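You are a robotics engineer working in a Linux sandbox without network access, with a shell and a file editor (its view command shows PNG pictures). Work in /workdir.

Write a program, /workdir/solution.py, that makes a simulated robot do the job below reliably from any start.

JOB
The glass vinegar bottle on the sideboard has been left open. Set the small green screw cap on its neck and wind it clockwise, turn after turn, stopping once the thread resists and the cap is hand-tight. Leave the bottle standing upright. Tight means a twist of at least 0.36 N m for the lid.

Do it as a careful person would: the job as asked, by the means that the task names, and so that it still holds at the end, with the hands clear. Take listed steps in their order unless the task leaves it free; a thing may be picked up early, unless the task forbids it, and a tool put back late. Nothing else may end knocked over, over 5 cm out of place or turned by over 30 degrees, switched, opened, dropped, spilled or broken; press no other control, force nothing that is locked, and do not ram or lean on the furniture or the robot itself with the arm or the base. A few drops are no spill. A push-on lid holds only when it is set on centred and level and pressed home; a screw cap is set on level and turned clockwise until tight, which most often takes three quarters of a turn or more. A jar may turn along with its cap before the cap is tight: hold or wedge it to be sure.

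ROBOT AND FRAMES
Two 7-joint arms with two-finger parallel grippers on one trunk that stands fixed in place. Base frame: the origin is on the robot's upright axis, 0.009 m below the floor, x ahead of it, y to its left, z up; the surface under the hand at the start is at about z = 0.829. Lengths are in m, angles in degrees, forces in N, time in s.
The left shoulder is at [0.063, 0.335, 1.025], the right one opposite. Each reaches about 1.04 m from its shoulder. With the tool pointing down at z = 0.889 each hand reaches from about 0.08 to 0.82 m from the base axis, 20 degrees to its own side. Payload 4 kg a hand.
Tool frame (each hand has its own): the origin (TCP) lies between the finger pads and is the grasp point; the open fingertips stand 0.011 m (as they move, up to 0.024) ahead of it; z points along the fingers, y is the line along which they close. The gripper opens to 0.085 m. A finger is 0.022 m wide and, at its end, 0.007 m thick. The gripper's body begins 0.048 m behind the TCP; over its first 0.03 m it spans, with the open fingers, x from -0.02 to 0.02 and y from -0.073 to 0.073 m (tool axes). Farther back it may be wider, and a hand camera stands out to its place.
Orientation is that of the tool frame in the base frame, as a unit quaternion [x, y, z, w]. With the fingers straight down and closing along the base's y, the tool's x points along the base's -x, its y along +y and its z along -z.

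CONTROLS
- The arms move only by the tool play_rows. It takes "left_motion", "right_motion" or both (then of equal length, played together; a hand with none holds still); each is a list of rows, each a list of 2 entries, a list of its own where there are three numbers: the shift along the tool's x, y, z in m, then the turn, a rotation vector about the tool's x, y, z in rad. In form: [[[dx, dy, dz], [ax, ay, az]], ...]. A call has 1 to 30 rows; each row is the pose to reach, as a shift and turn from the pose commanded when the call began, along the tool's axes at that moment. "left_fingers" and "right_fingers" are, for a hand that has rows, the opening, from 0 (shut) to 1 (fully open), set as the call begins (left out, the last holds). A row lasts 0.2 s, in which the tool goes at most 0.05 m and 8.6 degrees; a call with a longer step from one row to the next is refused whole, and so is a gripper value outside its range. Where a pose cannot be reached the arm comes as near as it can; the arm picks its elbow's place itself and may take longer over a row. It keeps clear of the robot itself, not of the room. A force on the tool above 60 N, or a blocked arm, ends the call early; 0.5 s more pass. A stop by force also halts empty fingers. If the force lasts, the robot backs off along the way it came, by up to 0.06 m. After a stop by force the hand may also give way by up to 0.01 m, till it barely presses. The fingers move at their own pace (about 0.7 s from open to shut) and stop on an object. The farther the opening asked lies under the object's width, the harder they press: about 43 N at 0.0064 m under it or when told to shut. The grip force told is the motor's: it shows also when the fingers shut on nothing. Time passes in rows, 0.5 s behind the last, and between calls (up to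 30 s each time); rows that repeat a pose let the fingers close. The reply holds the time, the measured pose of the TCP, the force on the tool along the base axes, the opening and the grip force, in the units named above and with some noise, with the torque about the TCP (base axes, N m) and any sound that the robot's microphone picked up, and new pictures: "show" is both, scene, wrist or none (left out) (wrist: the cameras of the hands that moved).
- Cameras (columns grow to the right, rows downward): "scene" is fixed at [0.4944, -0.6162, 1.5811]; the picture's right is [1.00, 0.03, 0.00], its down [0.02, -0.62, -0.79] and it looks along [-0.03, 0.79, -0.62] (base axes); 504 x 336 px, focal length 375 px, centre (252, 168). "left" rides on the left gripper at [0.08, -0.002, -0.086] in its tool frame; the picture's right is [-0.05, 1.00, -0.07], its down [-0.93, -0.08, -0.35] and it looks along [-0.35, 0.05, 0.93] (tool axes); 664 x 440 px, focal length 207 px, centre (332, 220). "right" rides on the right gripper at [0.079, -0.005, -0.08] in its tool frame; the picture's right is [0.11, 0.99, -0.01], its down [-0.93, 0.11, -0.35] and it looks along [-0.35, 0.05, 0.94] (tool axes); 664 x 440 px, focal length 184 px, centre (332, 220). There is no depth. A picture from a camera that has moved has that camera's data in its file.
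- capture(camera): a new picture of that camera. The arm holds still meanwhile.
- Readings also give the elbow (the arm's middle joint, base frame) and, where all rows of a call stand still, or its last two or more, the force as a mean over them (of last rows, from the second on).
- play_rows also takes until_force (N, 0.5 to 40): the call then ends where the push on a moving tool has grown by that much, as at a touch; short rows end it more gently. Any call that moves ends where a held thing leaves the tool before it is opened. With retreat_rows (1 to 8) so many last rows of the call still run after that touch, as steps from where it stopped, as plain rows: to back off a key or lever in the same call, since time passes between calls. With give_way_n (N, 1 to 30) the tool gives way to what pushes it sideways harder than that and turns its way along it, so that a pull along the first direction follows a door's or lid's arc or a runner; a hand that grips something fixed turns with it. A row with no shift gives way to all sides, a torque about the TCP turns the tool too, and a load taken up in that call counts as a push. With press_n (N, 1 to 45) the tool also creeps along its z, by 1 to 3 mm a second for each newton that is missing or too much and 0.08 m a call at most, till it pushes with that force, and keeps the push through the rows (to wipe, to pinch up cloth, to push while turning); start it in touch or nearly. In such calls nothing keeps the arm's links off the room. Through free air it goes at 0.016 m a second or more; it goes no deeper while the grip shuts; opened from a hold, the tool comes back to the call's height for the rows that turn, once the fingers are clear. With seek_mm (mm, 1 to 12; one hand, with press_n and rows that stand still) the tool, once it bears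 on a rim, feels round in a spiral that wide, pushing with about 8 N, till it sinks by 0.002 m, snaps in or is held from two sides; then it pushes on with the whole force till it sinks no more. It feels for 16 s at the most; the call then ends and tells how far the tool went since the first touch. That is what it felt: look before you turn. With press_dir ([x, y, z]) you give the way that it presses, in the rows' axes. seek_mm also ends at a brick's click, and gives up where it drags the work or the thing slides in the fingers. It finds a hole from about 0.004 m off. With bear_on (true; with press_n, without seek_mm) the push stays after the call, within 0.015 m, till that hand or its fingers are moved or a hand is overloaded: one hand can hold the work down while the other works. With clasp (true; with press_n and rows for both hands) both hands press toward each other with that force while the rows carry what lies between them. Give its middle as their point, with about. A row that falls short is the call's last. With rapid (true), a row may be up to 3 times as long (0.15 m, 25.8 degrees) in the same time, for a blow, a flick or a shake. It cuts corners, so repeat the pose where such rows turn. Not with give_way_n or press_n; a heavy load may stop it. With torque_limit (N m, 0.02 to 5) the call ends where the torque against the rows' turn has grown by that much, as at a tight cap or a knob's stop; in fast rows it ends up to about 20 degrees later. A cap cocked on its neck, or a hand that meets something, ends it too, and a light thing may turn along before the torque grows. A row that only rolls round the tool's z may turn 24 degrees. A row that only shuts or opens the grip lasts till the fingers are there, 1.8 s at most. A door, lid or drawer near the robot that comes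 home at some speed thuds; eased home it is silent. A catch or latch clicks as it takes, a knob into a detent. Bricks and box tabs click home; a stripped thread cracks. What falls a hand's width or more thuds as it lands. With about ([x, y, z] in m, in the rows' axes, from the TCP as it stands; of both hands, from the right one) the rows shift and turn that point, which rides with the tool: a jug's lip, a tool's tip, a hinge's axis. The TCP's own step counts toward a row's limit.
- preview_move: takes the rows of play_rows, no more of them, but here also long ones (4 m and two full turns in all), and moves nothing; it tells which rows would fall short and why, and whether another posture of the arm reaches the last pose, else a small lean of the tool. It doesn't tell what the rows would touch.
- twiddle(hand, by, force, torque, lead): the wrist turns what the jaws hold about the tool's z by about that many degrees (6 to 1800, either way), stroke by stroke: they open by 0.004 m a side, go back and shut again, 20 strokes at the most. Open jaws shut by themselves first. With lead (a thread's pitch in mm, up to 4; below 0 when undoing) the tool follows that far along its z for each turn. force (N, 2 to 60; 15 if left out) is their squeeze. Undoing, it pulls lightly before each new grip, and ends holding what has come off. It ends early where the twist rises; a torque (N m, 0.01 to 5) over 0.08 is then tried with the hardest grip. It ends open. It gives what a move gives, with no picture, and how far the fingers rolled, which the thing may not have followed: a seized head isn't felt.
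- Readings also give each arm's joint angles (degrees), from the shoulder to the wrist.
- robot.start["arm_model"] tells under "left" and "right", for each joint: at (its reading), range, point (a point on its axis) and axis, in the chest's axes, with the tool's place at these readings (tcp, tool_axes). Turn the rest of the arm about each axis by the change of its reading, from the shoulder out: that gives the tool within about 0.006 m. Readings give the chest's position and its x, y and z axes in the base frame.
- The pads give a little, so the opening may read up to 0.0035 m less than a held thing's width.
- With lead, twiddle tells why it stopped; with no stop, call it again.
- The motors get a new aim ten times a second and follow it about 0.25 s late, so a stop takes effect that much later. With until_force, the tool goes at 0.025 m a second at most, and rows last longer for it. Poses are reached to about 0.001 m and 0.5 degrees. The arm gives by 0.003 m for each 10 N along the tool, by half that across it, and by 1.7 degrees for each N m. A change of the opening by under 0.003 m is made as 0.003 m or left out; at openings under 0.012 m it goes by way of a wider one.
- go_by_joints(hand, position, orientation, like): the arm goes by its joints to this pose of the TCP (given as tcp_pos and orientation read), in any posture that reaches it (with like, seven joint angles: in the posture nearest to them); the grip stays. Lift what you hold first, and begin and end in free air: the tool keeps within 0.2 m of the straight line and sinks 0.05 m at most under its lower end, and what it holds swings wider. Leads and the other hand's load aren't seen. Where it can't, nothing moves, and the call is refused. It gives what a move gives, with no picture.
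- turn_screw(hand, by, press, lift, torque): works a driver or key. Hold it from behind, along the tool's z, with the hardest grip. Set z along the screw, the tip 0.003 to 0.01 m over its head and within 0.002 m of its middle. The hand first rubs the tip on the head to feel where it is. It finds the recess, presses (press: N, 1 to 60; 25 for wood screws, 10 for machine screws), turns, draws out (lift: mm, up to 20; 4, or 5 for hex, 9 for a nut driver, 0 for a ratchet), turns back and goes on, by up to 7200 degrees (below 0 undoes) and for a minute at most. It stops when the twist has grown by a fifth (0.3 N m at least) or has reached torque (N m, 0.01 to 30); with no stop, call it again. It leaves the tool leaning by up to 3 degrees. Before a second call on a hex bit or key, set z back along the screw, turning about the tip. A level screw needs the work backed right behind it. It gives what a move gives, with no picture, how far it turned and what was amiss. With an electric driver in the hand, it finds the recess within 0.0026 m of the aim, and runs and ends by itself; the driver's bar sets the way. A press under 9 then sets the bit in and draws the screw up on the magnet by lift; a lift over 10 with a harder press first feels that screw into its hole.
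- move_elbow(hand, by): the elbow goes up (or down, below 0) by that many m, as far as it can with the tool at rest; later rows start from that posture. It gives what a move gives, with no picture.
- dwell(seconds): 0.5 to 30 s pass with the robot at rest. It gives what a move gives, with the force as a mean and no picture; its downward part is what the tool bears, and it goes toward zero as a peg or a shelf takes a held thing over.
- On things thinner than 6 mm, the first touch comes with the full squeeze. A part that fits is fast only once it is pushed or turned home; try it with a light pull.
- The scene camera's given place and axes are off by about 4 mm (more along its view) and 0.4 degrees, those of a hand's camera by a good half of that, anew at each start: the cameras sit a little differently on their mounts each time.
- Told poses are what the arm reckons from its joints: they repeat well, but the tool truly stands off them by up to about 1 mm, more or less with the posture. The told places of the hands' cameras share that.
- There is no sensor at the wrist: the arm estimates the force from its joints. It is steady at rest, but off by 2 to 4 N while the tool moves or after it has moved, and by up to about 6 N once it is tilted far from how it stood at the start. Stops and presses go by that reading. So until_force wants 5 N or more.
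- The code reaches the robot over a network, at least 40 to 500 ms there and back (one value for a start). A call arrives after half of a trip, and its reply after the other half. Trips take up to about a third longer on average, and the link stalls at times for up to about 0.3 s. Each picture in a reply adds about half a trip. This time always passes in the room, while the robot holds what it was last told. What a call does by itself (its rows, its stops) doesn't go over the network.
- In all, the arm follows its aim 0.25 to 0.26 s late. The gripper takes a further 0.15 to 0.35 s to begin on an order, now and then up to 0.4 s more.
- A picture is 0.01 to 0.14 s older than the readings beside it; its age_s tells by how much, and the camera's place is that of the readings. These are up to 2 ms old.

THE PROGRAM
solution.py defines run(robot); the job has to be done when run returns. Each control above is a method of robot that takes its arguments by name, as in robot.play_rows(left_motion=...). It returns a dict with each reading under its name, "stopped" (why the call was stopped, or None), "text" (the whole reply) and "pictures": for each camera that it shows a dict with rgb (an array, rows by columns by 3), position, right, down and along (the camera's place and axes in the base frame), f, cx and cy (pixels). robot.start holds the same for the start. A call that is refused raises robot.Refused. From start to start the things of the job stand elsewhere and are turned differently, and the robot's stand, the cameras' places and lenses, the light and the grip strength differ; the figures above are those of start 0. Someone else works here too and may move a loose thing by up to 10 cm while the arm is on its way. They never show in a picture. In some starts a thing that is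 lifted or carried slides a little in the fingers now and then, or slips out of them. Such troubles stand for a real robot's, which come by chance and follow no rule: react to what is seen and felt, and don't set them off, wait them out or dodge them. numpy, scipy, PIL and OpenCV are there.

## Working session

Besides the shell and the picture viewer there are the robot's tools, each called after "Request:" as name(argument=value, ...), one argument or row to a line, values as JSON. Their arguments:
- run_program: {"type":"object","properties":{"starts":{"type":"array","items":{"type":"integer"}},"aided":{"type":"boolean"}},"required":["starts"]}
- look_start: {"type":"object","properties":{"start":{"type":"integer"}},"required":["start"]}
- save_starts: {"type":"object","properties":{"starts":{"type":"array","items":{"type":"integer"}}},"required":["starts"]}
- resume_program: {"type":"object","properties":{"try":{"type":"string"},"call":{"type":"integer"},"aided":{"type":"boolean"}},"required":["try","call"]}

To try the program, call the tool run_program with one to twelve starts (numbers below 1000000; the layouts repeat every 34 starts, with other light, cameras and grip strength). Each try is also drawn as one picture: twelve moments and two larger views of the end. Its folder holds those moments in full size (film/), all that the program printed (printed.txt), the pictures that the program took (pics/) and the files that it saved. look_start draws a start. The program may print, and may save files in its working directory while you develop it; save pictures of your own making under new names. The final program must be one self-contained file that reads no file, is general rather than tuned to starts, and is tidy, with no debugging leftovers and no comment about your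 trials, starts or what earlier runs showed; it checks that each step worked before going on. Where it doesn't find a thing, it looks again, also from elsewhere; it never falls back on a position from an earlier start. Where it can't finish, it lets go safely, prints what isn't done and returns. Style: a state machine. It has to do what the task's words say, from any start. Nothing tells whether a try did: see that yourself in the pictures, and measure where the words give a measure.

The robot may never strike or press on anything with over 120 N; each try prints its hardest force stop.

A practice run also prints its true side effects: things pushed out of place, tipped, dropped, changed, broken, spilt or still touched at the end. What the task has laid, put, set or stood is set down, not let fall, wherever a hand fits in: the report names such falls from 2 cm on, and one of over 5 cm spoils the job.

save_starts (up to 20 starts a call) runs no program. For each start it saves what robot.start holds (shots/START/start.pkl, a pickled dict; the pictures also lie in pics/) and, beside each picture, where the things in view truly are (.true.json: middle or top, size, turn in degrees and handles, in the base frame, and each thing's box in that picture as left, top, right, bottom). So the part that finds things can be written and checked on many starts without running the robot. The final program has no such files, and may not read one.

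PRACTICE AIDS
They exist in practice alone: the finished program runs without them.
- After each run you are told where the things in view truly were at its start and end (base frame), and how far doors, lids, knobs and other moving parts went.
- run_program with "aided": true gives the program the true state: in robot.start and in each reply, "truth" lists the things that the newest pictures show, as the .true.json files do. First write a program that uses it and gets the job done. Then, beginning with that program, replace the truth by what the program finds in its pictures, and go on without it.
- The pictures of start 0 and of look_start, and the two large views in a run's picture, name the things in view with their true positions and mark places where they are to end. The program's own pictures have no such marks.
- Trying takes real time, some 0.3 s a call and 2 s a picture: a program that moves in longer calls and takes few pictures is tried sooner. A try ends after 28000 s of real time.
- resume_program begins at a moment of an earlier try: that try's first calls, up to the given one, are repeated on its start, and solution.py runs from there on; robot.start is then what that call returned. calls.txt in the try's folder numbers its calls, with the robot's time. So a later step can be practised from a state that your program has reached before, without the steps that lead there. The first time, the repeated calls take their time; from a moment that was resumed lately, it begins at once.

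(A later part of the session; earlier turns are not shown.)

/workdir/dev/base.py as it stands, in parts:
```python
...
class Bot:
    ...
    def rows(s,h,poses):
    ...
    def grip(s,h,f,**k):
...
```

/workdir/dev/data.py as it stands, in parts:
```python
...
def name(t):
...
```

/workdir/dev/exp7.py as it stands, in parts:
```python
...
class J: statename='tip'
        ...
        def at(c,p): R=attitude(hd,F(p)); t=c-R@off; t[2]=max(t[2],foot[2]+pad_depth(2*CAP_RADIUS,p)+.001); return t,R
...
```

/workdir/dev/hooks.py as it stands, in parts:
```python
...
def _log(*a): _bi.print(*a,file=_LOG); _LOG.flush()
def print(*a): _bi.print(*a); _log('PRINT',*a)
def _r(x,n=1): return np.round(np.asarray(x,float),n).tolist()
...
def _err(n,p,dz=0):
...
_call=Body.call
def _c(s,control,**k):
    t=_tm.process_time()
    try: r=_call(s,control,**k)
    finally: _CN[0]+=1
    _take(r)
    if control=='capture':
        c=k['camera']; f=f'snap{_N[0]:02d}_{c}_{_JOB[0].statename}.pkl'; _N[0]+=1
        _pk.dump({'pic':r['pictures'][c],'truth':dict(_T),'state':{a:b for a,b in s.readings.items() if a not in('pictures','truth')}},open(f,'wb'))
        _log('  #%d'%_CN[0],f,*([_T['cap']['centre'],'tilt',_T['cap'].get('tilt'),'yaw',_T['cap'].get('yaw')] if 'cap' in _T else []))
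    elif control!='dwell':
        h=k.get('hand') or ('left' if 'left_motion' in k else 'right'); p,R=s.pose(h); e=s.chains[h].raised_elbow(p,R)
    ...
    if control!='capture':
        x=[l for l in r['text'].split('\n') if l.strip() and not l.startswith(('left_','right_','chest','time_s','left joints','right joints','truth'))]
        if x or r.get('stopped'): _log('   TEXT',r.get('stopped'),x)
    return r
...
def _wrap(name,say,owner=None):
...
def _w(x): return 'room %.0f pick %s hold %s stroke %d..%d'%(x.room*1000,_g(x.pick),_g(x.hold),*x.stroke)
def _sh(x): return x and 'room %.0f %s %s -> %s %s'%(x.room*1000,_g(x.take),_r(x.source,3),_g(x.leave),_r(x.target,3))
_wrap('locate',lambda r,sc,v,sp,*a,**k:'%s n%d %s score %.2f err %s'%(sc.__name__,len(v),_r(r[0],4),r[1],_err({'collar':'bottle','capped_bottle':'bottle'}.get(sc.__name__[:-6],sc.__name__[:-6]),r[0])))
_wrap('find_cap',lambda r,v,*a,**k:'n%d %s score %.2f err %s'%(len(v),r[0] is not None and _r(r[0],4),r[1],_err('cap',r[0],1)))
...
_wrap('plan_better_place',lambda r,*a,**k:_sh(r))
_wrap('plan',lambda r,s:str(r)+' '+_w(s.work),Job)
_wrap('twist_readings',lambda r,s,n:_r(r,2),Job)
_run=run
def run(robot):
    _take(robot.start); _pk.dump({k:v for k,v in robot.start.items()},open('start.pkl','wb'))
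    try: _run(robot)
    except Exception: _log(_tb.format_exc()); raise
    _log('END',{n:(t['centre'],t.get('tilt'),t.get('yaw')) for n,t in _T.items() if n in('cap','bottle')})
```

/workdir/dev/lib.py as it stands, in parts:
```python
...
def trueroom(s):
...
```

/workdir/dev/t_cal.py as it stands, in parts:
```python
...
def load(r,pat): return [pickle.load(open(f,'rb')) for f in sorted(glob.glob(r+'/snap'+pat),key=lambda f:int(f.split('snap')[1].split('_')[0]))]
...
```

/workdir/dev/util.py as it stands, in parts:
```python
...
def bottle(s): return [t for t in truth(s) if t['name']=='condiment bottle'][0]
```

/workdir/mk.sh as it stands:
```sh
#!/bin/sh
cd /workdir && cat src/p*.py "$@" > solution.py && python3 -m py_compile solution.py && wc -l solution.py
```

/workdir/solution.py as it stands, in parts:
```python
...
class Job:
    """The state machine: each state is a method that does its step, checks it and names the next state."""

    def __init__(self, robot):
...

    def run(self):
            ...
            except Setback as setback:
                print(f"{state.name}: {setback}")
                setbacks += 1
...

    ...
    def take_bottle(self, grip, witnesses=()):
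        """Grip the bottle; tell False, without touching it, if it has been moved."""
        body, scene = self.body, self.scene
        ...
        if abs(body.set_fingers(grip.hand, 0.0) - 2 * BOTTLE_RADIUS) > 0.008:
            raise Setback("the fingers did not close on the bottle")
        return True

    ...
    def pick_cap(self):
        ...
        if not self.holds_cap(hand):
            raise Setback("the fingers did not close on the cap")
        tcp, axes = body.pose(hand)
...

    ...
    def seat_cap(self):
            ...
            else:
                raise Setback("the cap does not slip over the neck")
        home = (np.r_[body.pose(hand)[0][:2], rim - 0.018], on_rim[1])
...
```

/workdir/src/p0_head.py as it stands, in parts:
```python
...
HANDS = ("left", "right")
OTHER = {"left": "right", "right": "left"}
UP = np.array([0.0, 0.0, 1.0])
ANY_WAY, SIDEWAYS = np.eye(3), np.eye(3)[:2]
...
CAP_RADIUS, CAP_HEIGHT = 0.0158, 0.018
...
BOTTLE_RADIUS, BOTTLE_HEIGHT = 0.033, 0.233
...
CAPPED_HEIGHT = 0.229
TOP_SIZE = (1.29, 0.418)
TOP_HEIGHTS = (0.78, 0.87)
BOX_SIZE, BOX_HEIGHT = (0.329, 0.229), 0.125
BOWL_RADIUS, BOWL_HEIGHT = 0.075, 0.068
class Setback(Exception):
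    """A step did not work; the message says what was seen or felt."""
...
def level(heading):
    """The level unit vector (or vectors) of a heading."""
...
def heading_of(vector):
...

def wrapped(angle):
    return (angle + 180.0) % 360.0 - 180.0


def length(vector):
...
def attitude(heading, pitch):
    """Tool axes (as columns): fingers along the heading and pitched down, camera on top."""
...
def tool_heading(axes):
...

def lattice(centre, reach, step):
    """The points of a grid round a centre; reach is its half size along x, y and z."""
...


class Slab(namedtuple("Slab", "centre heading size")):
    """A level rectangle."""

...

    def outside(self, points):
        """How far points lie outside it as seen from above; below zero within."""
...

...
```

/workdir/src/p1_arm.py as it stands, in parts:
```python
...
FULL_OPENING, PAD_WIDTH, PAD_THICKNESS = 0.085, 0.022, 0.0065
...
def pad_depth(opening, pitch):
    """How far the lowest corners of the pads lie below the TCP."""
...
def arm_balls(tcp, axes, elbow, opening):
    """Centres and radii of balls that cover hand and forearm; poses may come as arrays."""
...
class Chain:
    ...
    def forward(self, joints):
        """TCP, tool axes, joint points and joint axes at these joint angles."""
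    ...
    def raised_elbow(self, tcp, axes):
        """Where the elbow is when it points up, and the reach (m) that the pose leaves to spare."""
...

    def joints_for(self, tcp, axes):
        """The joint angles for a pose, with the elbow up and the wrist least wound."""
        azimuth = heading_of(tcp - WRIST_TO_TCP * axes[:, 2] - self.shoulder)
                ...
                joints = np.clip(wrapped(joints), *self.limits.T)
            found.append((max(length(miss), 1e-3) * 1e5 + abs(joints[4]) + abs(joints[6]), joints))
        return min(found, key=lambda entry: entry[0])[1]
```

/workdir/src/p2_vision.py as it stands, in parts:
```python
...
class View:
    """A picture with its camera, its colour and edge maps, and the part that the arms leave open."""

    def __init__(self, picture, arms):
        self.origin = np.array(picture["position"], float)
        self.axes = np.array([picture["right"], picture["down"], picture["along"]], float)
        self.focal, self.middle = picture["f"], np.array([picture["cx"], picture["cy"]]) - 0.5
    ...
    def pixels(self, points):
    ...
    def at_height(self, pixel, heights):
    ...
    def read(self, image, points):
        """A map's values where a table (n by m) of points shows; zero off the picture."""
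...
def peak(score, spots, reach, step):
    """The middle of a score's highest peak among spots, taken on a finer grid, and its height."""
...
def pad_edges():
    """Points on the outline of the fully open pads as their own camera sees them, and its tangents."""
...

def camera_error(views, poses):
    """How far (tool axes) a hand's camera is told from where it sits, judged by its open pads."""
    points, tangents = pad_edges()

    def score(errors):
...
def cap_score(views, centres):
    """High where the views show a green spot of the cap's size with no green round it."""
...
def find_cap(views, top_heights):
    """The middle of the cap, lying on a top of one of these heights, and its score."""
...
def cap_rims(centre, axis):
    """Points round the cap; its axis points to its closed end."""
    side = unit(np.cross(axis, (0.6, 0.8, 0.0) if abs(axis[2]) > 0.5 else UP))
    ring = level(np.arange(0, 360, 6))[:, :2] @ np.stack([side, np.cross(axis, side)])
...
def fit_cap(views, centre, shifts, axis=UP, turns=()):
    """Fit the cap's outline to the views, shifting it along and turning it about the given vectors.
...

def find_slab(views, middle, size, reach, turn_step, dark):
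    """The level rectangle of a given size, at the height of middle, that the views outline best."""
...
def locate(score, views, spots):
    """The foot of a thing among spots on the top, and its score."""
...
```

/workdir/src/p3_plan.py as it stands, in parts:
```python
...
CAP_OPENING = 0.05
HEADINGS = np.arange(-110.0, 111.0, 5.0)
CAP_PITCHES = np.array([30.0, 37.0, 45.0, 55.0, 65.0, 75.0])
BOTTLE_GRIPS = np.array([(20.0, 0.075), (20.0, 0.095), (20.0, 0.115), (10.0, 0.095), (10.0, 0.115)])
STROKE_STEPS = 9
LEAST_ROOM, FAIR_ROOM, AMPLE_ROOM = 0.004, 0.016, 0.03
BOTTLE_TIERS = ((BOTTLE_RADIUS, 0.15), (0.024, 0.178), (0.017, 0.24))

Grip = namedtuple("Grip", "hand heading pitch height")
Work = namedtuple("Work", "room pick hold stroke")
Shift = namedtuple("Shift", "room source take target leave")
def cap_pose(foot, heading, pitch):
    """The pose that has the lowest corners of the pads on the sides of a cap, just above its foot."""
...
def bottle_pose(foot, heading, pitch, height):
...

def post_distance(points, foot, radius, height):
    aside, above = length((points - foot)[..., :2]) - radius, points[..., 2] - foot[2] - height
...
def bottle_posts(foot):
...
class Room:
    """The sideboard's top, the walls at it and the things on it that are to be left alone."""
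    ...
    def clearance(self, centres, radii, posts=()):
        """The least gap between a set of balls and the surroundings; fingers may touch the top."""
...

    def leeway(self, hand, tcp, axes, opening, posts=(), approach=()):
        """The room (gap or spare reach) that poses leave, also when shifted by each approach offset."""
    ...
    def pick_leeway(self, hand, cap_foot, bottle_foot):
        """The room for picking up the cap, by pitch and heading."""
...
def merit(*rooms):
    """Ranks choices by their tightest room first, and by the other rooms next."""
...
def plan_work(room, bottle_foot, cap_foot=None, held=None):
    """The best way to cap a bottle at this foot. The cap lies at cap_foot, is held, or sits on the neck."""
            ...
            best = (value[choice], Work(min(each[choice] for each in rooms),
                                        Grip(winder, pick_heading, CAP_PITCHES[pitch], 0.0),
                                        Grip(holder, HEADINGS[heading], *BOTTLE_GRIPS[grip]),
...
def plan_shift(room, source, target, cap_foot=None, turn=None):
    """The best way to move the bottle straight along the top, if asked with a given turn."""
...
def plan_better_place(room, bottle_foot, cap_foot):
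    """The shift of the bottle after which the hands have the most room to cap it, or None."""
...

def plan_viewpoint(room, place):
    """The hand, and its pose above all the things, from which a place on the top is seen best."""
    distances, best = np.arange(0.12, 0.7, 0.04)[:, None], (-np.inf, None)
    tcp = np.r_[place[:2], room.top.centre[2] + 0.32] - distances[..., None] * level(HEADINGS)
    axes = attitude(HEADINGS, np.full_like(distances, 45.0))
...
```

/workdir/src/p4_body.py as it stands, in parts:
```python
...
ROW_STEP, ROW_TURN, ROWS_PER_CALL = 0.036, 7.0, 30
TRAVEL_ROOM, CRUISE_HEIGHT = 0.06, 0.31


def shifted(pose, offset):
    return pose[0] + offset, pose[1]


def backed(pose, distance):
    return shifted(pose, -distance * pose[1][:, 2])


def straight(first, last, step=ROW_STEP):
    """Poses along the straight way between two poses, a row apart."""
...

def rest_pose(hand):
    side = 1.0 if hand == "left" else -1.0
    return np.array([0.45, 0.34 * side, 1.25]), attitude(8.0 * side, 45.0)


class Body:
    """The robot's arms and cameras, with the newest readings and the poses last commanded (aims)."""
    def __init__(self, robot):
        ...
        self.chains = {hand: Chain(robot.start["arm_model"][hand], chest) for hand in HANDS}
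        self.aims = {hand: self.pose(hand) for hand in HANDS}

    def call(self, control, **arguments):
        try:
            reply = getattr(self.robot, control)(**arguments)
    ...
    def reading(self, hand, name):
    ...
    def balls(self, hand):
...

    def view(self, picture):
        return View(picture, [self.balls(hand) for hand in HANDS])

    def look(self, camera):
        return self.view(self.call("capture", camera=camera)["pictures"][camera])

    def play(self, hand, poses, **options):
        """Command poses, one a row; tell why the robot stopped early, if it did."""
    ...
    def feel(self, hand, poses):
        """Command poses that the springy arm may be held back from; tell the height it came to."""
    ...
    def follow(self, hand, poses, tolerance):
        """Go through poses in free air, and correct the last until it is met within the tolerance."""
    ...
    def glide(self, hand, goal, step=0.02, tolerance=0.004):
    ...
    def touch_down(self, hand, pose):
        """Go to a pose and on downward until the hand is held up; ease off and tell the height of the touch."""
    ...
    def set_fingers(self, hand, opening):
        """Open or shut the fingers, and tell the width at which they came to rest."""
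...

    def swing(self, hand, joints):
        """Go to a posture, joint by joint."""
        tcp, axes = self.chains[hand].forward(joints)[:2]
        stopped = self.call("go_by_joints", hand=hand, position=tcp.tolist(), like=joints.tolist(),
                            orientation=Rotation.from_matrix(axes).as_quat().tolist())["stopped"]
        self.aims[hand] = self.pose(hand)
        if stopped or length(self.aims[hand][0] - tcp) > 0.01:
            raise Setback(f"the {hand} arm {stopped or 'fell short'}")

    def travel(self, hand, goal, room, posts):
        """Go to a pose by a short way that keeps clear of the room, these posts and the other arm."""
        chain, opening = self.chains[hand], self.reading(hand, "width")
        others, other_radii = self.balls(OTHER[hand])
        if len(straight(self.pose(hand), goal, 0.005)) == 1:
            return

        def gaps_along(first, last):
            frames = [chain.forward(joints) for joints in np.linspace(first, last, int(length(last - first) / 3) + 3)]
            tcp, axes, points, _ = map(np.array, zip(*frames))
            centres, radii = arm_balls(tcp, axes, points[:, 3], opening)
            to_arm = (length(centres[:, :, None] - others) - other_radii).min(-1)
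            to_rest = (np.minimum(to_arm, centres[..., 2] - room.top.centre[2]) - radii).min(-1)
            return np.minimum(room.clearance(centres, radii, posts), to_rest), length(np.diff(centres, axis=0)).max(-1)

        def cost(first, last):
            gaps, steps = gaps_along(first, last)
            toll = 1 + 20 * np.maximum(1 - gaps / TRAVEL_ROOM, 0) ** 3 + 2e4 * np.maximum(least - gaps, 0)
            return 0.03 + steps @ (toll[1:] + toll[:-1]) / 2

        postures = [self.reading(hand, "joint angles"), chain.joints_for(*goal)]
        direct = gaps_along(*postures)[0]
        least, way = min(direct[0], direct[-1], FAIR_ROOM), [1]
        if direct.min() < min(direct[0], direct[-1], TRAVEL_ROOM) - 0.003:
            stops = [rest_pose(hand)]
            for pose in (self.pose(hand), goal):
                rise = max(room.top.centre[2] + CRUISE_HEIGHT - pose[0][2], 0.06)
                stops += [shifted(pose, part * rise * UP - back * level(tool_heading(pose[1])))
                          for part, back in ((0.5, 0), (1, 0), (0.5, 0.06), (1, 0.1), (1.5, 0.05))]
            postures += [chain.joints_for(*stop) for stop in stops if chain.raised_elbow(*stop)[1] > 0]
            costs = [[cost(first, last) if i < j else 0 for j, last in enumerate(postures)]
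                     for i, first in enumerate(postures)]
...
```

View /workdir/runs/017_start5/film.png

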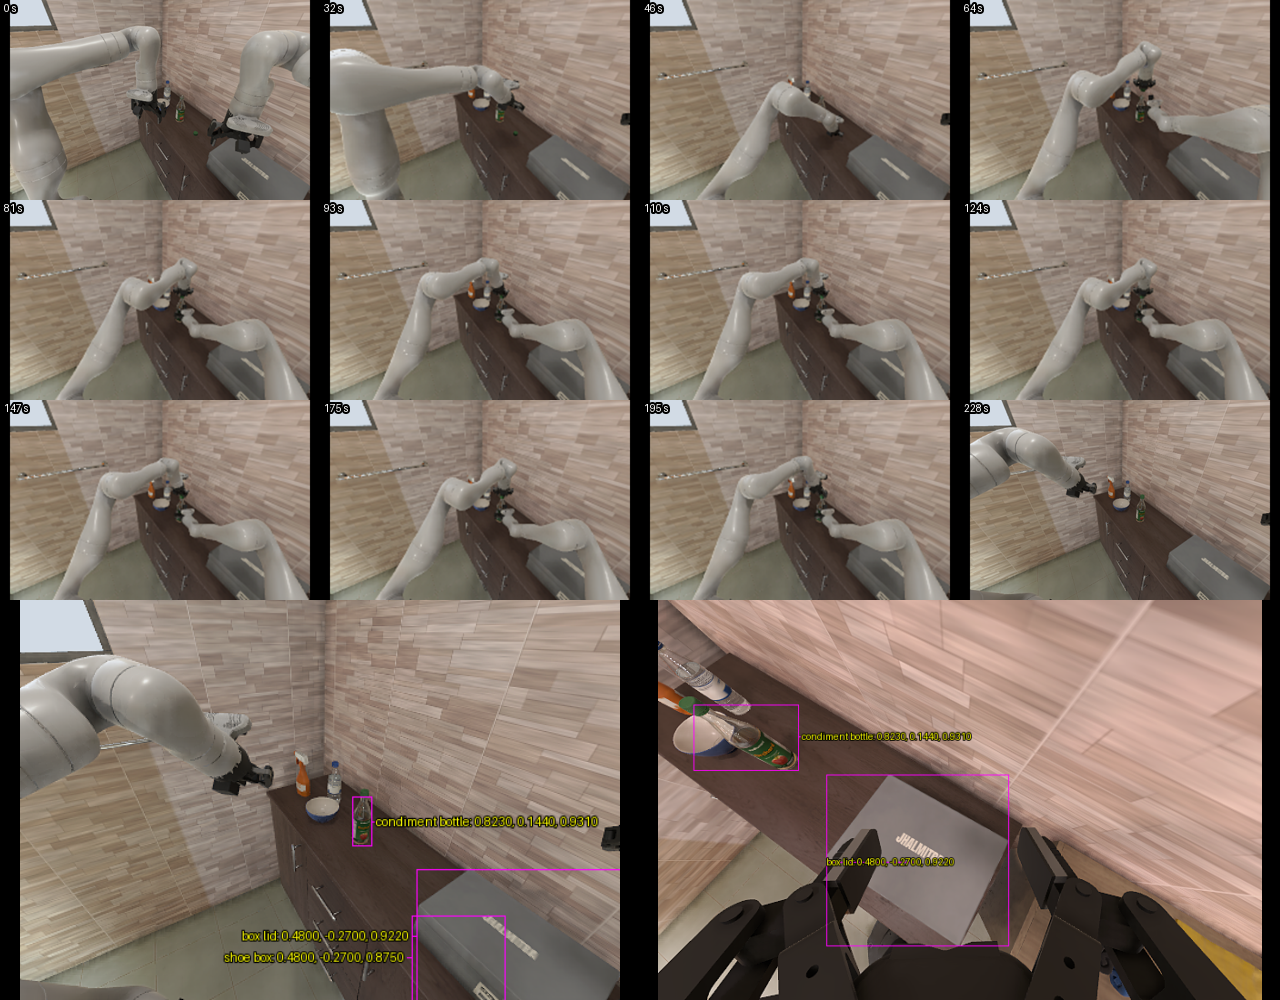

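```bash
cd /workdir/dev && python3 - <<'E'
import json,glob,collections
S=collections.defaultdict(set)
for f in glob.glob('/workdir/shots/*/**/*.true.json',recursive=True):
    d=json.load(open(f))
    for t in (d if isinstance(d,list) else d.get('things',d.values())):
        if isinstance(t,dict) and 'size' in t: S[t['name']].add(tuple(t['size']))
for k,v in S.items(): print(k,len(v),sorted(v)[0],sorted(v)[-1])
E
cat slide.py; python3 slide.py ../runs/017_start6 2>&1 | awk 'NR%8==1' | head -20; cat data.py | head -30; cat t_way.py
```

```text
condiment bottle 1 (0.066, 0.066, 0.233) (0.066, 0.066, 0.233)
box lid 1 (0.329, 0.229, 0.036) (0.329, 0.229, 0.036)
shoe box 1 (0.321, 0.221, 0.121) (0.321, 0.221, 0.121)
lid 2 (0.032, 0.032, 0.013) (0.032, 0.032, 0.018)
water bottle 1 (0.064, 0.064, 0.213) (0.064, 0.064, 0.213)
cereal bowl 1 (0.15, 0.148, 0.068) (0.15, 0.148, 0.068)
small spray bottle 1 (0.099, 0.052, 0.225) (0.099, 0.052, 0.225)
rolled socks 1 (0.085, 0.07, 0.059) (0.085, 0.07, 0.059)
from lib import *
import sys
for r in sum([sorted(glob.glob(a)) for a in sys.argv[1:]],[]):
    last=None; out=[]
    for f in sorted(glob.glob(r+'/snap*.pkl'),key=lambda f:int(f.split('snap')[1].split('_')[0])):
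        d=pickle.load(open(f,'rb')); s=d['state']; h=f.split('/')[-1].split('_')[1]
        if h not in HANDS or not 0.02<s[h+'_width']<0.036: continue
        R=Rotation.from_quat(s[h+'_orientation']).as_matrix(); o=(np.array(d['truth']['cap']['centre'])-s[h+'_tcp_pos'])@R*1000
        if last is None or length(o-last)>1.5: out.append('t%.0f %s tilt%d'%(s['time_s'],o.round(0),d['truth']['cap']['tilt'])); last=o
    print(r[8:],' | '.join(out))
017_start6 t65 [-11.   3.  15.] tilt0 | t80 [-12.   1.  15.] tilt0 | t110 [-11.   2.  16.] tilt0 | t115 [-12.   1.  15.] tilt0 | t168 [-11.   2.  16.] tilt1 | t230 [-11.   1.  15.] tilt1 | t307 [-13.   1.  11.] tilt0 | t330 [-14.   2.   8.] tilt0 | t411 [-12.   2.   8.] tilt0 | t434 [-13.   2.   3.] tilt1 | t492 [-13.   2.  -2.] tilt2
from util import *
import glob,os
def rundir(s): return glob.glob(f'/workdir/runs/0{"09" if s<12 else "10" if s<23 else "11"}_start{s}')[0]
def views(s):
    out={f.split('_')[-1][:-4]:pickle.load(open(f,'rb'))['pic'] for f in sorted(glob.glob(rundir(s)+'/snap*.pkl'))}
    st=pickle.load(open(rundir(s)+'/start.pkl','rb'))
    out.update({'0'+c[0]:p for c,p in st['pictures'].items()}); return out
def name(t):
    n=t['name']
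    if n=='lid': return 'cap' if abs(min(t['size'])-0.018)<0.002 else 'bluecap'
    return {'condiment bottle':'bottle','cereal bowl':'bowl','water bottle':'water','small spray bottle':'spray','box lid':'box','shoe box':'box'}.get(n,n)
if __name__=='__main__':
    L={}
    for s in range(34):
        T={}
        ts=pickle.load(open(rundir(s)+'/start.pkl','rb'))['truth']
        for f in sorted(glob.glob(rundir(s)+'/snap*.pkl')): ts=ts+pickle.load(open(f,'rb'))['truth']
        for t in ts:
            if 'size' in t and 'socks' not in t['name']:
                n=name(t)
                if n in T and np.linalg.norm(np.subtract(T[n]['centre'][:2],t['centre'][:2]))>0.003: print('moved',s,n)
                T[n]=t
        if 'water' not in T and 'bluecap' in T: T['water']=T['bluecap']
        T.pop('bluecap',None); L[s]=T
        print(s,'missing',set('cap bottle bowl water spray box'.split())-set(T),end='; ')
    json.dump(L,open('layouts.json','w'))
else:
    LAY={int(k):v for k,v in json.load(open('/workdir/dev/layouts.json')).items()}
from lib import *
class Fake:
    Refused=KeyError
def setup(r,snap,s):
    f=Fake(); f.start=pickle.load(open(r+'/start.pkl','rb')); b=Body(f); b.readings.update(pickle.load(open(glob.glob(r+'/'+snap)[0],'rb'))['state'])
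    R,P,_=trueroom(s); return b,R,P
def setj(b,h,q):
    t,a,p,_=b.chains[h].forward(np.array(q,float)); b.readings.update({h+'_joint angles':list(q),h+'_tcp_pos':t,h+'_orientation':Rotation.from_matrix(a).as_quat(),h+'_elbow':p[3]})
def swing(b,h,q):
    q0=b.reading(h,'joint angles'); T=np.array([b.chains[h].forward(x)[0] for x in np.linspace(q0,q,30)]); d=unit(T[-1]-T[0]); o=T-T[0]
    print(q0.round(),q.round(),T[-1].round(3),'dev %.3f sink %.3f'%(length(o-np.outer(o@d,d)).max(),min(T[0,2],T[-1,2])-T[:,2].min())); setj(b,h,q)
Body.swing=swing
if __name__=='__main__':
  b,R,P=setup('../runs/017_start2','snap08*',2); setj(b,'left',[23, 58, 2, 68, 101, -27, -82])
  b.travel('left',cap_pose(P['bottle']+.303*UP-.05*level(0.),0.,np.float64(37)),R,bottle_posts(P['bottle']))
```

```bash
cd /workdir && python3 - <<'E'
import re
def sub(path, old, new, count=1):
    s=open(path).read(); assert old in s, (path, old); open(path,'w').write(s.replace(old,new,count))

# ---- arm: joints nearest a posture
sub('src/p1_arm.py','''    def joints_for(self, tcp, axes):
        """The joint angles for a pose, with the elbow up and the wrist least wound."""''','''    def joints_for(self, tcp, axes, like=np.zeros(7)):
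        """The joint angles for a pose, with the elbow up and the wrist wound most like in a given posture."""''')
sub('src/p1_arm.py','''abs(joints[4]) + abs(joints[6]), joints))''','''np.abs(joints - like)[[4, 6]].sum(), joints))''')

# ---- vision: a view knows the pose of its hand
sub('src/p2_vision.py','''    """A picture with its camera, its colour and edge maps, and the part that the arms leave open."""

    def __init__(self, picture, arms):
        self.origin = np.array(picture["position"], float)
''','''    """A picture with its camera, its colour and edge maps, and the part that the arms leave open."""

    def __init__(self, picture, arms, hand_pose=None):
        self.origin, self.hand_pose = np.array(picture["position"], float), hand_pose
''')
sub('src/p2_vision.py','''def camera_error(views, poses):
    """How far (tool axes) a hand's camera is told from where it sits, judged by its open pads."""
    points, tangents = pad_edges()
''','''def camera_error(views):
    """How far (tool axes) a hand's camera is told from where it sits, judged by its open pads."""
    points, tangents = pad_edges()
    poses = [view.hand_pose for view in views]
''')
sub('src/p4_body.py','''        self.aims = {hand: self.pose(hand) for hand in HANDS}

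''','''        self.aims = {hand: self.pose(hand) for hand in HANDS}
        self.camera_errors = {hand: np.zeros(3) for hand in HANDS}

''')
sub('src/p4_body.py','''    def view(self, picture):
        return View(picture, [self.balls(hand) for hand in HANDS])

    def look(self, camera):
        return self.view(self.call("capture", camera=camera)["pictures"][camera])
''','''    def view(self, camera, picture):
        arms = [self.balls(hand) for hand in HANDS]
        if camera not in HANDS:
            return View(picture, arms)
        pose = self.pose(camera)
        return View({**picture, "position": picture["position"] - pose[1] @ self.camera_errors[camera]}, arms, pose)

    def look(self, camera):
        return self.view(camera, self.call("capture", camera=camera)["pictures"][camera])

    def calibrate(self, hand, views):
        """Learn from views with the fingers fully open where a hand's camera sits, and correct them."""
        error, match = camera_error(views)
        if match > PADS_SEEN:
            self.camera_errors[hand] += error
            for view in views:
                view.origin -= view.hand_pose[1] @ error
''')
sub('src/p4_body.py','''TRAVEL_ROOM, CRUISE_HEIGHT = 0.06, 0.31
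''','''TRAVEL_ROOM, CRUISE_HEIGHT = 0.06, 0.31
PADS_SEEN = 0.5
''')
E
cd dev; ls ../runs/019_start0 ../runs/015_start4 | head -80 | tr '\n' ' '; grep -n -i "refus" ../runs/018_start2/printed.txt ../runs/017_start2/printed.txt | cut -c1-400; tail -8 ../runs/018_start2/log.txt | cut -c1-220
```

```text
../runs/015_start4: calls.txt film film.png log.txt pics printed.txt snap00_left_survey.pkl snap01_left_survey.pkl snap02_right_survey.pkl snap03_right_survey.pkl snap04_left_survey.pkl snap05_left_survey.pkl snap06_left_move_bottle.pkl snap07_left_move_bottle.pkl snap08_left_pick_cap.pkl snap09_left_pick_cap.pkl snap10_left_pick_cap.pkl snap11_left_recover.pkl snap12_left_recover.pkl snap13_scene_recover.pkl snap14_left_pick_cap.pkl snap15_left_pick_cap.pkl snap16_left_pick_cap.pkl solution.py start.pkl  ../runs/019_start0: calls.txt film film.png log.txt pics printed.txt snap00_right_tip.pkl snap01_right_tip.pkl snap02_right_tip.pkl snap03_right_tip.pkl snap04_right_tip.pkl snap05_right_tip.pkl snap06_right_tip.pkl snap07_right_tip.pkl snap08_right_tip.pkl solution.py start.pkl ../runs/018_start2/printed.txt:2:[ 41.  31.   0.  59.  41.  53. -55.] go_by_joints was refused: it found no way there; nothing moved
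../runs/018_start2/printed.txt:3:[ 35.  44.   0.  45.  37.  49. -49.] go_by_joints was refused: it found no way there; nothing moved
../runs/018_start2/printed.txt:4:[ 37.  36.   0.  61.  53.  37. -60.] go_by_joints was refused: it found no way there; nothing moved
../runs/018_start2/printed.txt:5:[ 32.  44.   1.  63.  71.  13. -69.] go_by_joints was refused: it found no way there; nothing moved
../runs/018_start2/printed.txt:8:[ 23.  43.   2.  68. -79.  27.  98.] go_by_joints was refused: it found no way there; nothing moved
../runs/017_start2/printed.txt:1:HOLD_BOTTLE: go_by_joints was refused: it found no way there; nothing moved
../runs/017_start2/printed.txt:2:RECOVER: go_by_joints was refused: it found no way there; nothing movedtail: cannot open '../runs/018_start2/log.txt' for reading: No such file or directory
```

```bash
cd /workdir/dev && python3 crop.py capG 0.028 4 '../runs/019_start0/snap0[0-7]*' '../runs/017_start[567]/snap0[67]*pick*' && grep -h "snap" ../runs/019_start0/log.txt | cut -c1-120
```

```text
  #5 snap00_right_tip.pkl [0.539, -0.19, 0.838] tilt 0 yaw 90.0
  #7 snap01_right_tip.pkl [0.539, -0.19, 0.838] tilt 0 yaw 90.0
  #16 snap02_right_tip.pkl [0.537, -0.159, 0.838] tilt 180 yaw -75.0
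  #18 snap03_right_tip.pkl [0.537, -0.159, 0.838] tilt 180 yaw -75.0
  #27 snap04_right_tip.pkl [0.532, -0.167, 0.845] tilt 90 yaw -160.0
  #29 snap05_right_tip.pkl [0.532, -0.167, 0.845] tilt 90 yaw -160.0
  #38 snap06_right_tip.pkl [0.53, -0.159, 0.838] tilt 0 yaw 143.0
  #40 snap07_right_tip.pkl [0.53, -0.159, 0.838] tilt 0 yaw 143.0
  #48 snap08_right_tip.pkl [0.532, -0.165, 0.845] tilt 90 yaw -160.0
```

View /workdir/dev/m1.png

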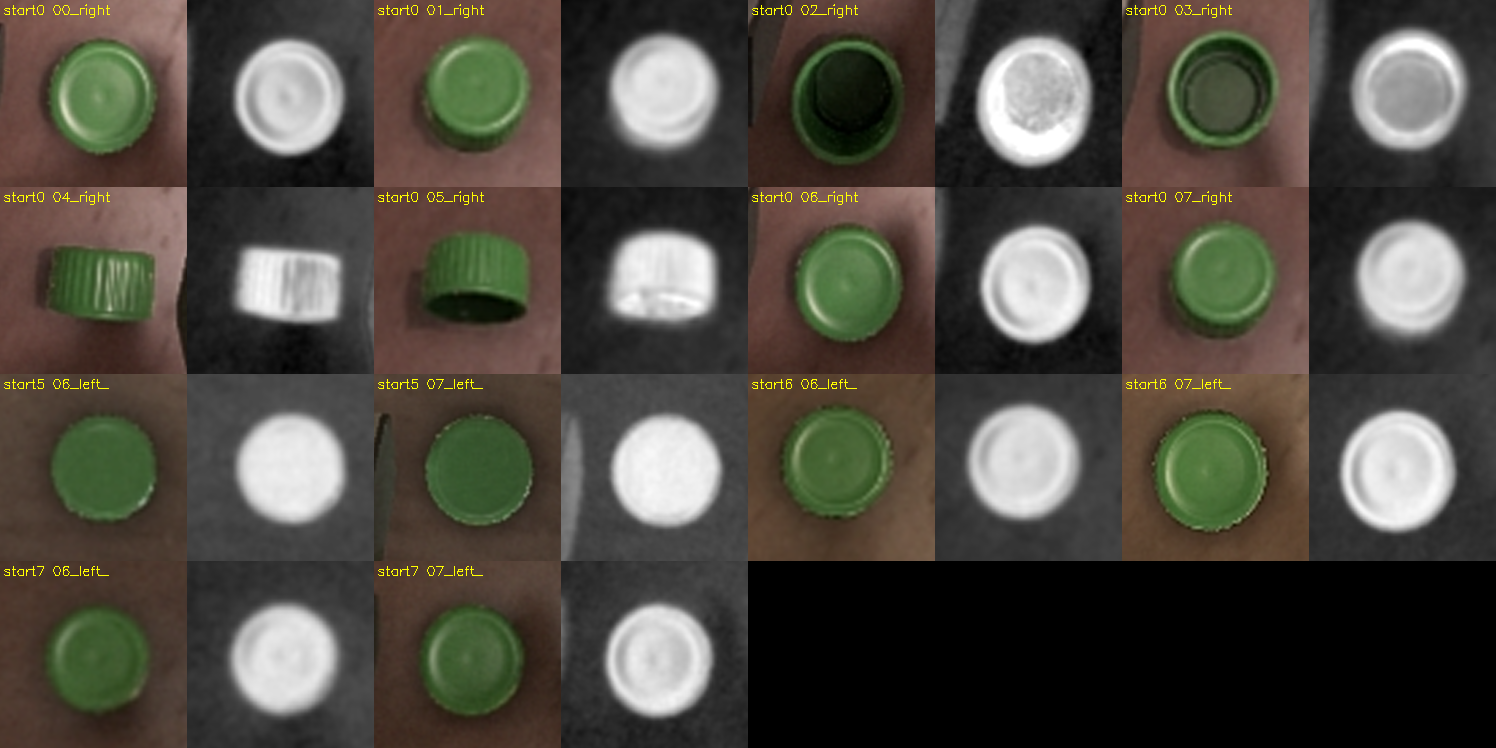

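```bash
cd /workdir && python3 - <<'E'
def sub(path, old, new, count=1):
    s=open(path).read(); assert old in s, (path, old); open(path,'w').write(s.replace(old,new,count))

sub('src/p0_head.py','''def wrapped(angle):
    return (angle + 180.0) % 360.0 - 180.0
''','''def wrapped(angle, period=360.0):
    return (angle + period / 2) % period - period / 2
''')
sub('src/p0_head.py','''class Slab(''','''def cap_middle(foot, axis=UP):
    """The middle of a cap that rests at this foot; its axis points to its closed end."""
    return foot + (CAP_HEIGHT / 2 * abs(axis[2]) + CAP_RADIUS * length(axis[:2])) * UP


class Slab(''')
sub('src/p2_vision.py','''    """Points round the cap; its axis points to its closed end."""
''','''    """Points round the cap."""
''')
sub('src/p2_vision.py','''def find_slab(''','''def cap_lie(view, centre, top_height):
    """How the cap lies on the top, from a close view: its middle, its axis and the misfit."""
    fits = []
    for axis in (UP, *level(np.arange(0.0, 180.0, 45.0))):
        start = view.at_height(view.pixels(centre), cap_middle(top_height * UP, axis)[2])
        fits.append(fit_cap([view], start, SIDEWAYS, axis, turns=() if axis[2] else UP))
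    centre, axis, misfit = min(fits, key=lambda fit: fit[2])
    rings = centre + CAP_HEIGHT / 2 * UP + np.array([0.0145, 0.0095])[:, None, None] * level(np.arange(0, 360, 15))
    rim, within = view.read(view.bright, rings)
    hollow = axis[2] > 0.5 and np.median(rim - within) > 0.15
    return centre, -axis if hollow else axis, misfit


def find_slab(''')

s=open('src/p3_plan.py').read()
i=s.index('\n\n\ndef plan_viewpoint'); tail=s[i:].strip('\n'); s=s[:i].rstrip('\n')
s+='''


def plan_wait(room, work, foot):
    """The pose over the top in which the winding hand waits while the other comes to the bottle."""
    headings, backs = np.linspace(*work.stroke, 4), np.array([0.04, 0.08, 0.12, 0.16])[:, None]
    rises = np.array([0.04, 0.08, 0.12])[:, None, None]
    feet = foot + (BOTTLE_HEIGHT + rises[..., None]) * UP - backs[..., None] * level(headings)
    tcp, axes = cap_pose(feet, headings, work.pick.pitch)
    centres, radii = room.balls(work.pick.hand, tcp, axes, CAP_OPENING)
    others = room.balls(work.hold.hand, *lookout_pose(foot, work.hold), FULL_OPENING)
    value = merit(room.leeway(work.pick.hand, tcp, axes, CAP_OPENING) / 2, (gap_between(centres, radii, *others)) / 2)
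    value -= 0.02 * (backs + rises) + 0.1 * np.maximum(room.top.outside(feet) + 0.1, 0)
    choice = np.unravel_index(value.argmax(), value.shape)
    return tcp[choice], axes[choice[-1]]


def plan_tipping_place(room, bottle_foot):
    """The hand, the foot and the heading that have the most room for tipping the cap over."""
    spots, best = room.top.spots(0.08, 0.03), (-np.inf, None)
    for hand, chain in room.chains.items():
        near = spots[length((spots - chain.shoulder)[:, :2]) < 0.75][:, None]
        rooms = [room.leeway(hand, *cap_pose(near, HEADINGS, pitch), CAP_OPENING, bottle_posts(bottle_foot))
                 for pitch in np.linspace(*TIP_PITCHES, 3)]
        value = merit(*rooms) - 0.02 * room.top.outside(near) - 1e-5 * np.abs(HEADINGS)
        if value.size and value.max() > best[0]:
            spot, heading = np.unravel_index(value.argmax(), value.shape)
            best = (value.max(), (hand, near[spot, 0], HEADINGS[heading]))
    return best[1]


def plan_cap_move(room, cap_foot, axis, bottle_foot):
    """The next move of a cap that cannot be used as it lies: tip it over, or bring it to where that can be done."""
    tipper, place, heading = plan_tipping_place(room, bottle_foot)
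    on_side = abs(axis[2]) < 0.5
    askew = HEADINGS - heading_of(axis)

    def toll(angle, period):
        return on_side * 2e-3 * np.maximum(np.abs(wrapped(angle, period)) - 8, 0)

    take = room.pick_leeway(tipper, cap_foot, bottle_foot)[CAP_PITCHES == TIP_PITCHES[0]][0]
    value = merit(take) - toll(askew, 180) - 3e-5 * np.abs(HEADINGS - heading)
    if axis[2] < 0.5 and value.max() > LEAST_ROOM:
        return Shift(take[value.argmax()], cap_foot, Grip(tipper, HEADINGS[value.argmax()], TIP_PITCHES[0]),
                     place, Grip(tipper, heading, TIP_PITCHES[1]))
    best = (-np.inf, None)
    for hand in HANDS:
        take, leave = (room.pick_leeway(hand, foot, bottle_foot) for foot in (cap_foot, place))
        value = merit(take[:, :, None], leave[:, None]) - toll(askew, 90)[:, None]
        value -= toll(HEADINGS - heading - 90 * np.round(askew[:, None] / 90), 180) / 4
        choice = pitch, first, last = np.unravel_index(value.argmax(), value.shape)
        if value[choice] > best[0]:
            best = (value[choice], Shift(min(take[pitch, first], leave[pitch, last]),
                                         cap_foot, Grip(hand, HEADINGS[first], CAP_PITCHES[pitch]),
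                                         place, Grip(hand, HEADINGS[last], CAP_PITCHES[pitch])))
    return best[1]


'''+tail+'\n'
open('src/p3_plan.py','w').write(s)
sub('src/p3_plan.py','''STROKE_STEPS = 9
''','''TIP_PITCHES = np.array([37.0, 126.0])
STROKE_STEPS = 9
STAND_OFF, LOOKOUT_HEIGHT = 0.08, 0.17
''')
sub('src/p3_plan.py','''Grip = namedtuple("Grip", "hand heading pitch height")''','''Grip = namedtuple("Grip", "hand heading pitch height", defaults=[0.0])''')
sub('src/p3_plan.py','''Grip(winder, pick_heading, CAP_PITCHES[pitch], 0.0)''','''Grip(winder, pick_heading, CAP_PITCHES[pitch])''')
sub('src/p3_plan.py','''def post_distance(''','''def lookout_pose(foot, grip):
    """The pose short of the bottle from which the hand that is to take it sees all of it."""
    return backed(bottle_pose(foot, grip.heading, grip.pitch, LOOKOUT_HEIGHT), STAND_OFF)


def gap_between(centres, radii, other_centres, other_radii):
    """The least gap between sets of balls and one other set."""
    return (length(centres[..., None, :] - other_centres) - other_radii - radii[:, None]).min((-1, -2))


def post_distance(''')
sub('src/p3_plan.py','''    def leeway(self''','''    def balls(self, hand, tcp, axes, opening):
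        return arm_balls(tcp, axes, self.chains[hand].raised_elbow(tcp, axes)[0], opening)

    def leeway(self''')
sub('src/p3_plan.py','(gap_between(centres, radii, *others)) / 2','gap_between(centres, radii, *others) / 2')
mv='''def shifted(pose, offset):
    return pose[0] + offset, pose[1]


def backed(pose, distance):
    return shifted(pose, -distance * pose[1][:, 2])


'''
sub('src/p4_body.py',mv,'')
sub('src/p0_head.py','def lattice(',mv+'def lattice(')

s=open('src/p4_body.py').read()
i=s.index('    def swing(')
s=s[:i]+'''    def swing(self, hand, joints):
        """Go to a posture joint by joint; where the robot declines that, go the same way in rows."""
        chain, start = self.chains[hand], self.reading(hand, "joint angles")
        tcp, axes = chain.forward(joints)[:2]
        try:
            stopped = self.call("go_by_joints", hand=hand, position=tcp.tolist(), like=joints.tolist(),
                                orientation=Rotation.from_matrix(axes).as_quat().tolist())["stopped"]
        except Setback:
            poses = [self.aims[hand]]
            for between in np.linspace(start, joints, int(length(joints - start) / 6) + 2)[1:]:
                poses += straight(poses[-1], chain.forward(between)[:2], 0.02)
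            stopped = self.follow(hand, poses[1:], tolerance=0.006)
        self.aims[hand] = self.pose(hand)
        if stopped or length(self.aims[hand][0] - tcp) > 0.01:
            raise Setback(f"the {hand} arm {stopped or 'fell short'}")

    def travel(self, hand, goal, room, posts, work_pose=None):
        """Go to a pose by a short way that keeps clear of the room, these posts and the other arm.

        The wrist ends up wound in the way that suits the work pose that is to follow.
        """
        chain, opening, others = self.chains[hand], self.reading(hand, "width"), self.balls(OTHER[hand])
        if len(straight(self.pose(hand), goal, 0.005)) == 1:
            return

        def gaps_along(first, last):
            frames = [chain.forward(joints) for joints in np.linspace(first, last, int(length(last - first) / 3) + 3)]
            tcp, axes, points, _ = map(np.array, zip(*frames))
            centres, radii = arm_balls(tcp, axes, points[:, 3], opening)
            gaps = (room.clearance(centres, radii, posts), gap_between(centres, radii, *others),
                    (centres[..., 2] - radii).min(-1) - room.top.centre[2])
            return np.min(gaps, 0), length(np.diff(centres, axis=0)).max(-1)

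        def cost(first, last):
            gaps, steps = gaps_along(first, last)
            toll = 1 + 40 * np.maximum(1 - gaps / TRAVEL_ROOM, 0) ** 3 + 2e4 * np.maximum(least - gaps, 0)
            return 0.03 + steps @ (toll[1:] + toll[:-1]) / 2

        postures = [self.reading(hand, "joint angles"), chain.joints_for(*goal, chain.joints_for(*(work_pose or goal)))]
        direct = gaps_along(*postures)[0]
        least, way = min(direct[0], direct[-1], FAIR_ROOM), [1]
        if direct.min() < min(direct[0], direct[-1], TRAVEL_ROOM) - 0.003:
            for pose, posture in zip((self.pose(hand), goal), postures[:2]):
                rise = max(room.top.centre[2] + CRUISE_HEIGHT - pose[0][2], 0.06)
                stops = [shifted(pose, part * rise * UP - back * level(tool_heading(pose[1])))
                         for part, back in ((0.5, 0), (1, 0), (0.5, 0.06), (1, 0.1), (1.5, 0.05))]
                postures += [chain.joints_for(*stop, posture) for stop in stops if chain.raised_elbow(*stop)[1] > 0]
            postures.append(chain.joints_for(*rest_pose(hand)))
            costs = [[cost(first, last) if i < j else 0 for j, last in enumerate(postures)]
                     for i, first in enumerate(postures)]
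            before = dijkstra(np.array(costs), directed=False, indices=0, return_predecessors=True)[1]
            while before[way[0]] > 0:
                way.insert(0, before[way[0]])
        tightest = min(gaps_along(postures[i], postures[j])[0].min() for i, j in zip([0, *way], way))
        if tightest < min(least - 0.005, 0):
            raise Setback(f"there is no free way for the {hand} arm")
        for index in way:
            self.swing(hand, postures[index])
'''
open('src/p4_body.py','w').write(s)
E
cat > src/p5_scene.py <<'E'


# ---------------------------------------------------------------- what is where

Bystander = namedtuple("Bystander", "score least tiers")
BYSTANDERS = (Bystander(water_bottle_score, 0.25, ((0.033, 0.165), (0.02, 0.22))),
              Bystander(spray_bottle_score, 0.25, ((0.09, 0.23),)),
              Bystander(bowl_score, 0.3, ((BOWL_RADIUS, BOWL_HEIGHT),)))
CAP_SEEN, BOTTLE_SEEN, COLLAR_SEEN, TOP_SEEN, BOX_SEEN = 0.3, 0.22, 0.12, 0.35, 0.2
CAP_MISFIT = 0.0012
MOVED = 0.012


def showing_cap(views, centre):
    return [view for view in views if cap_score([view], centre[None])[0] > 0.25]


class Scene:
    """Where the sideboard and the feet of the things on it are, as far as they have been seen."""

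    def __init__(self, chains):
        self.chains = chains
        self.top = self.box = self.bottle = self.cap = None
        self.cap_axis, self.bystanders = UP, {}
        self.touched = self.capped = False

    @property
    def height(self):
        return self.top.centre[2]

    def room(self):
        posts = [(foot, *tier) for kind, foot in self.bystanders.items() for tier in kind.tiers]
        return Room(self.chains, self.top, self.box, posts)

    def read(self, views):
        """Look for everything on the whole top; tell what is missing, if anything is."""
        if not self.touched and not self.find_top(views):
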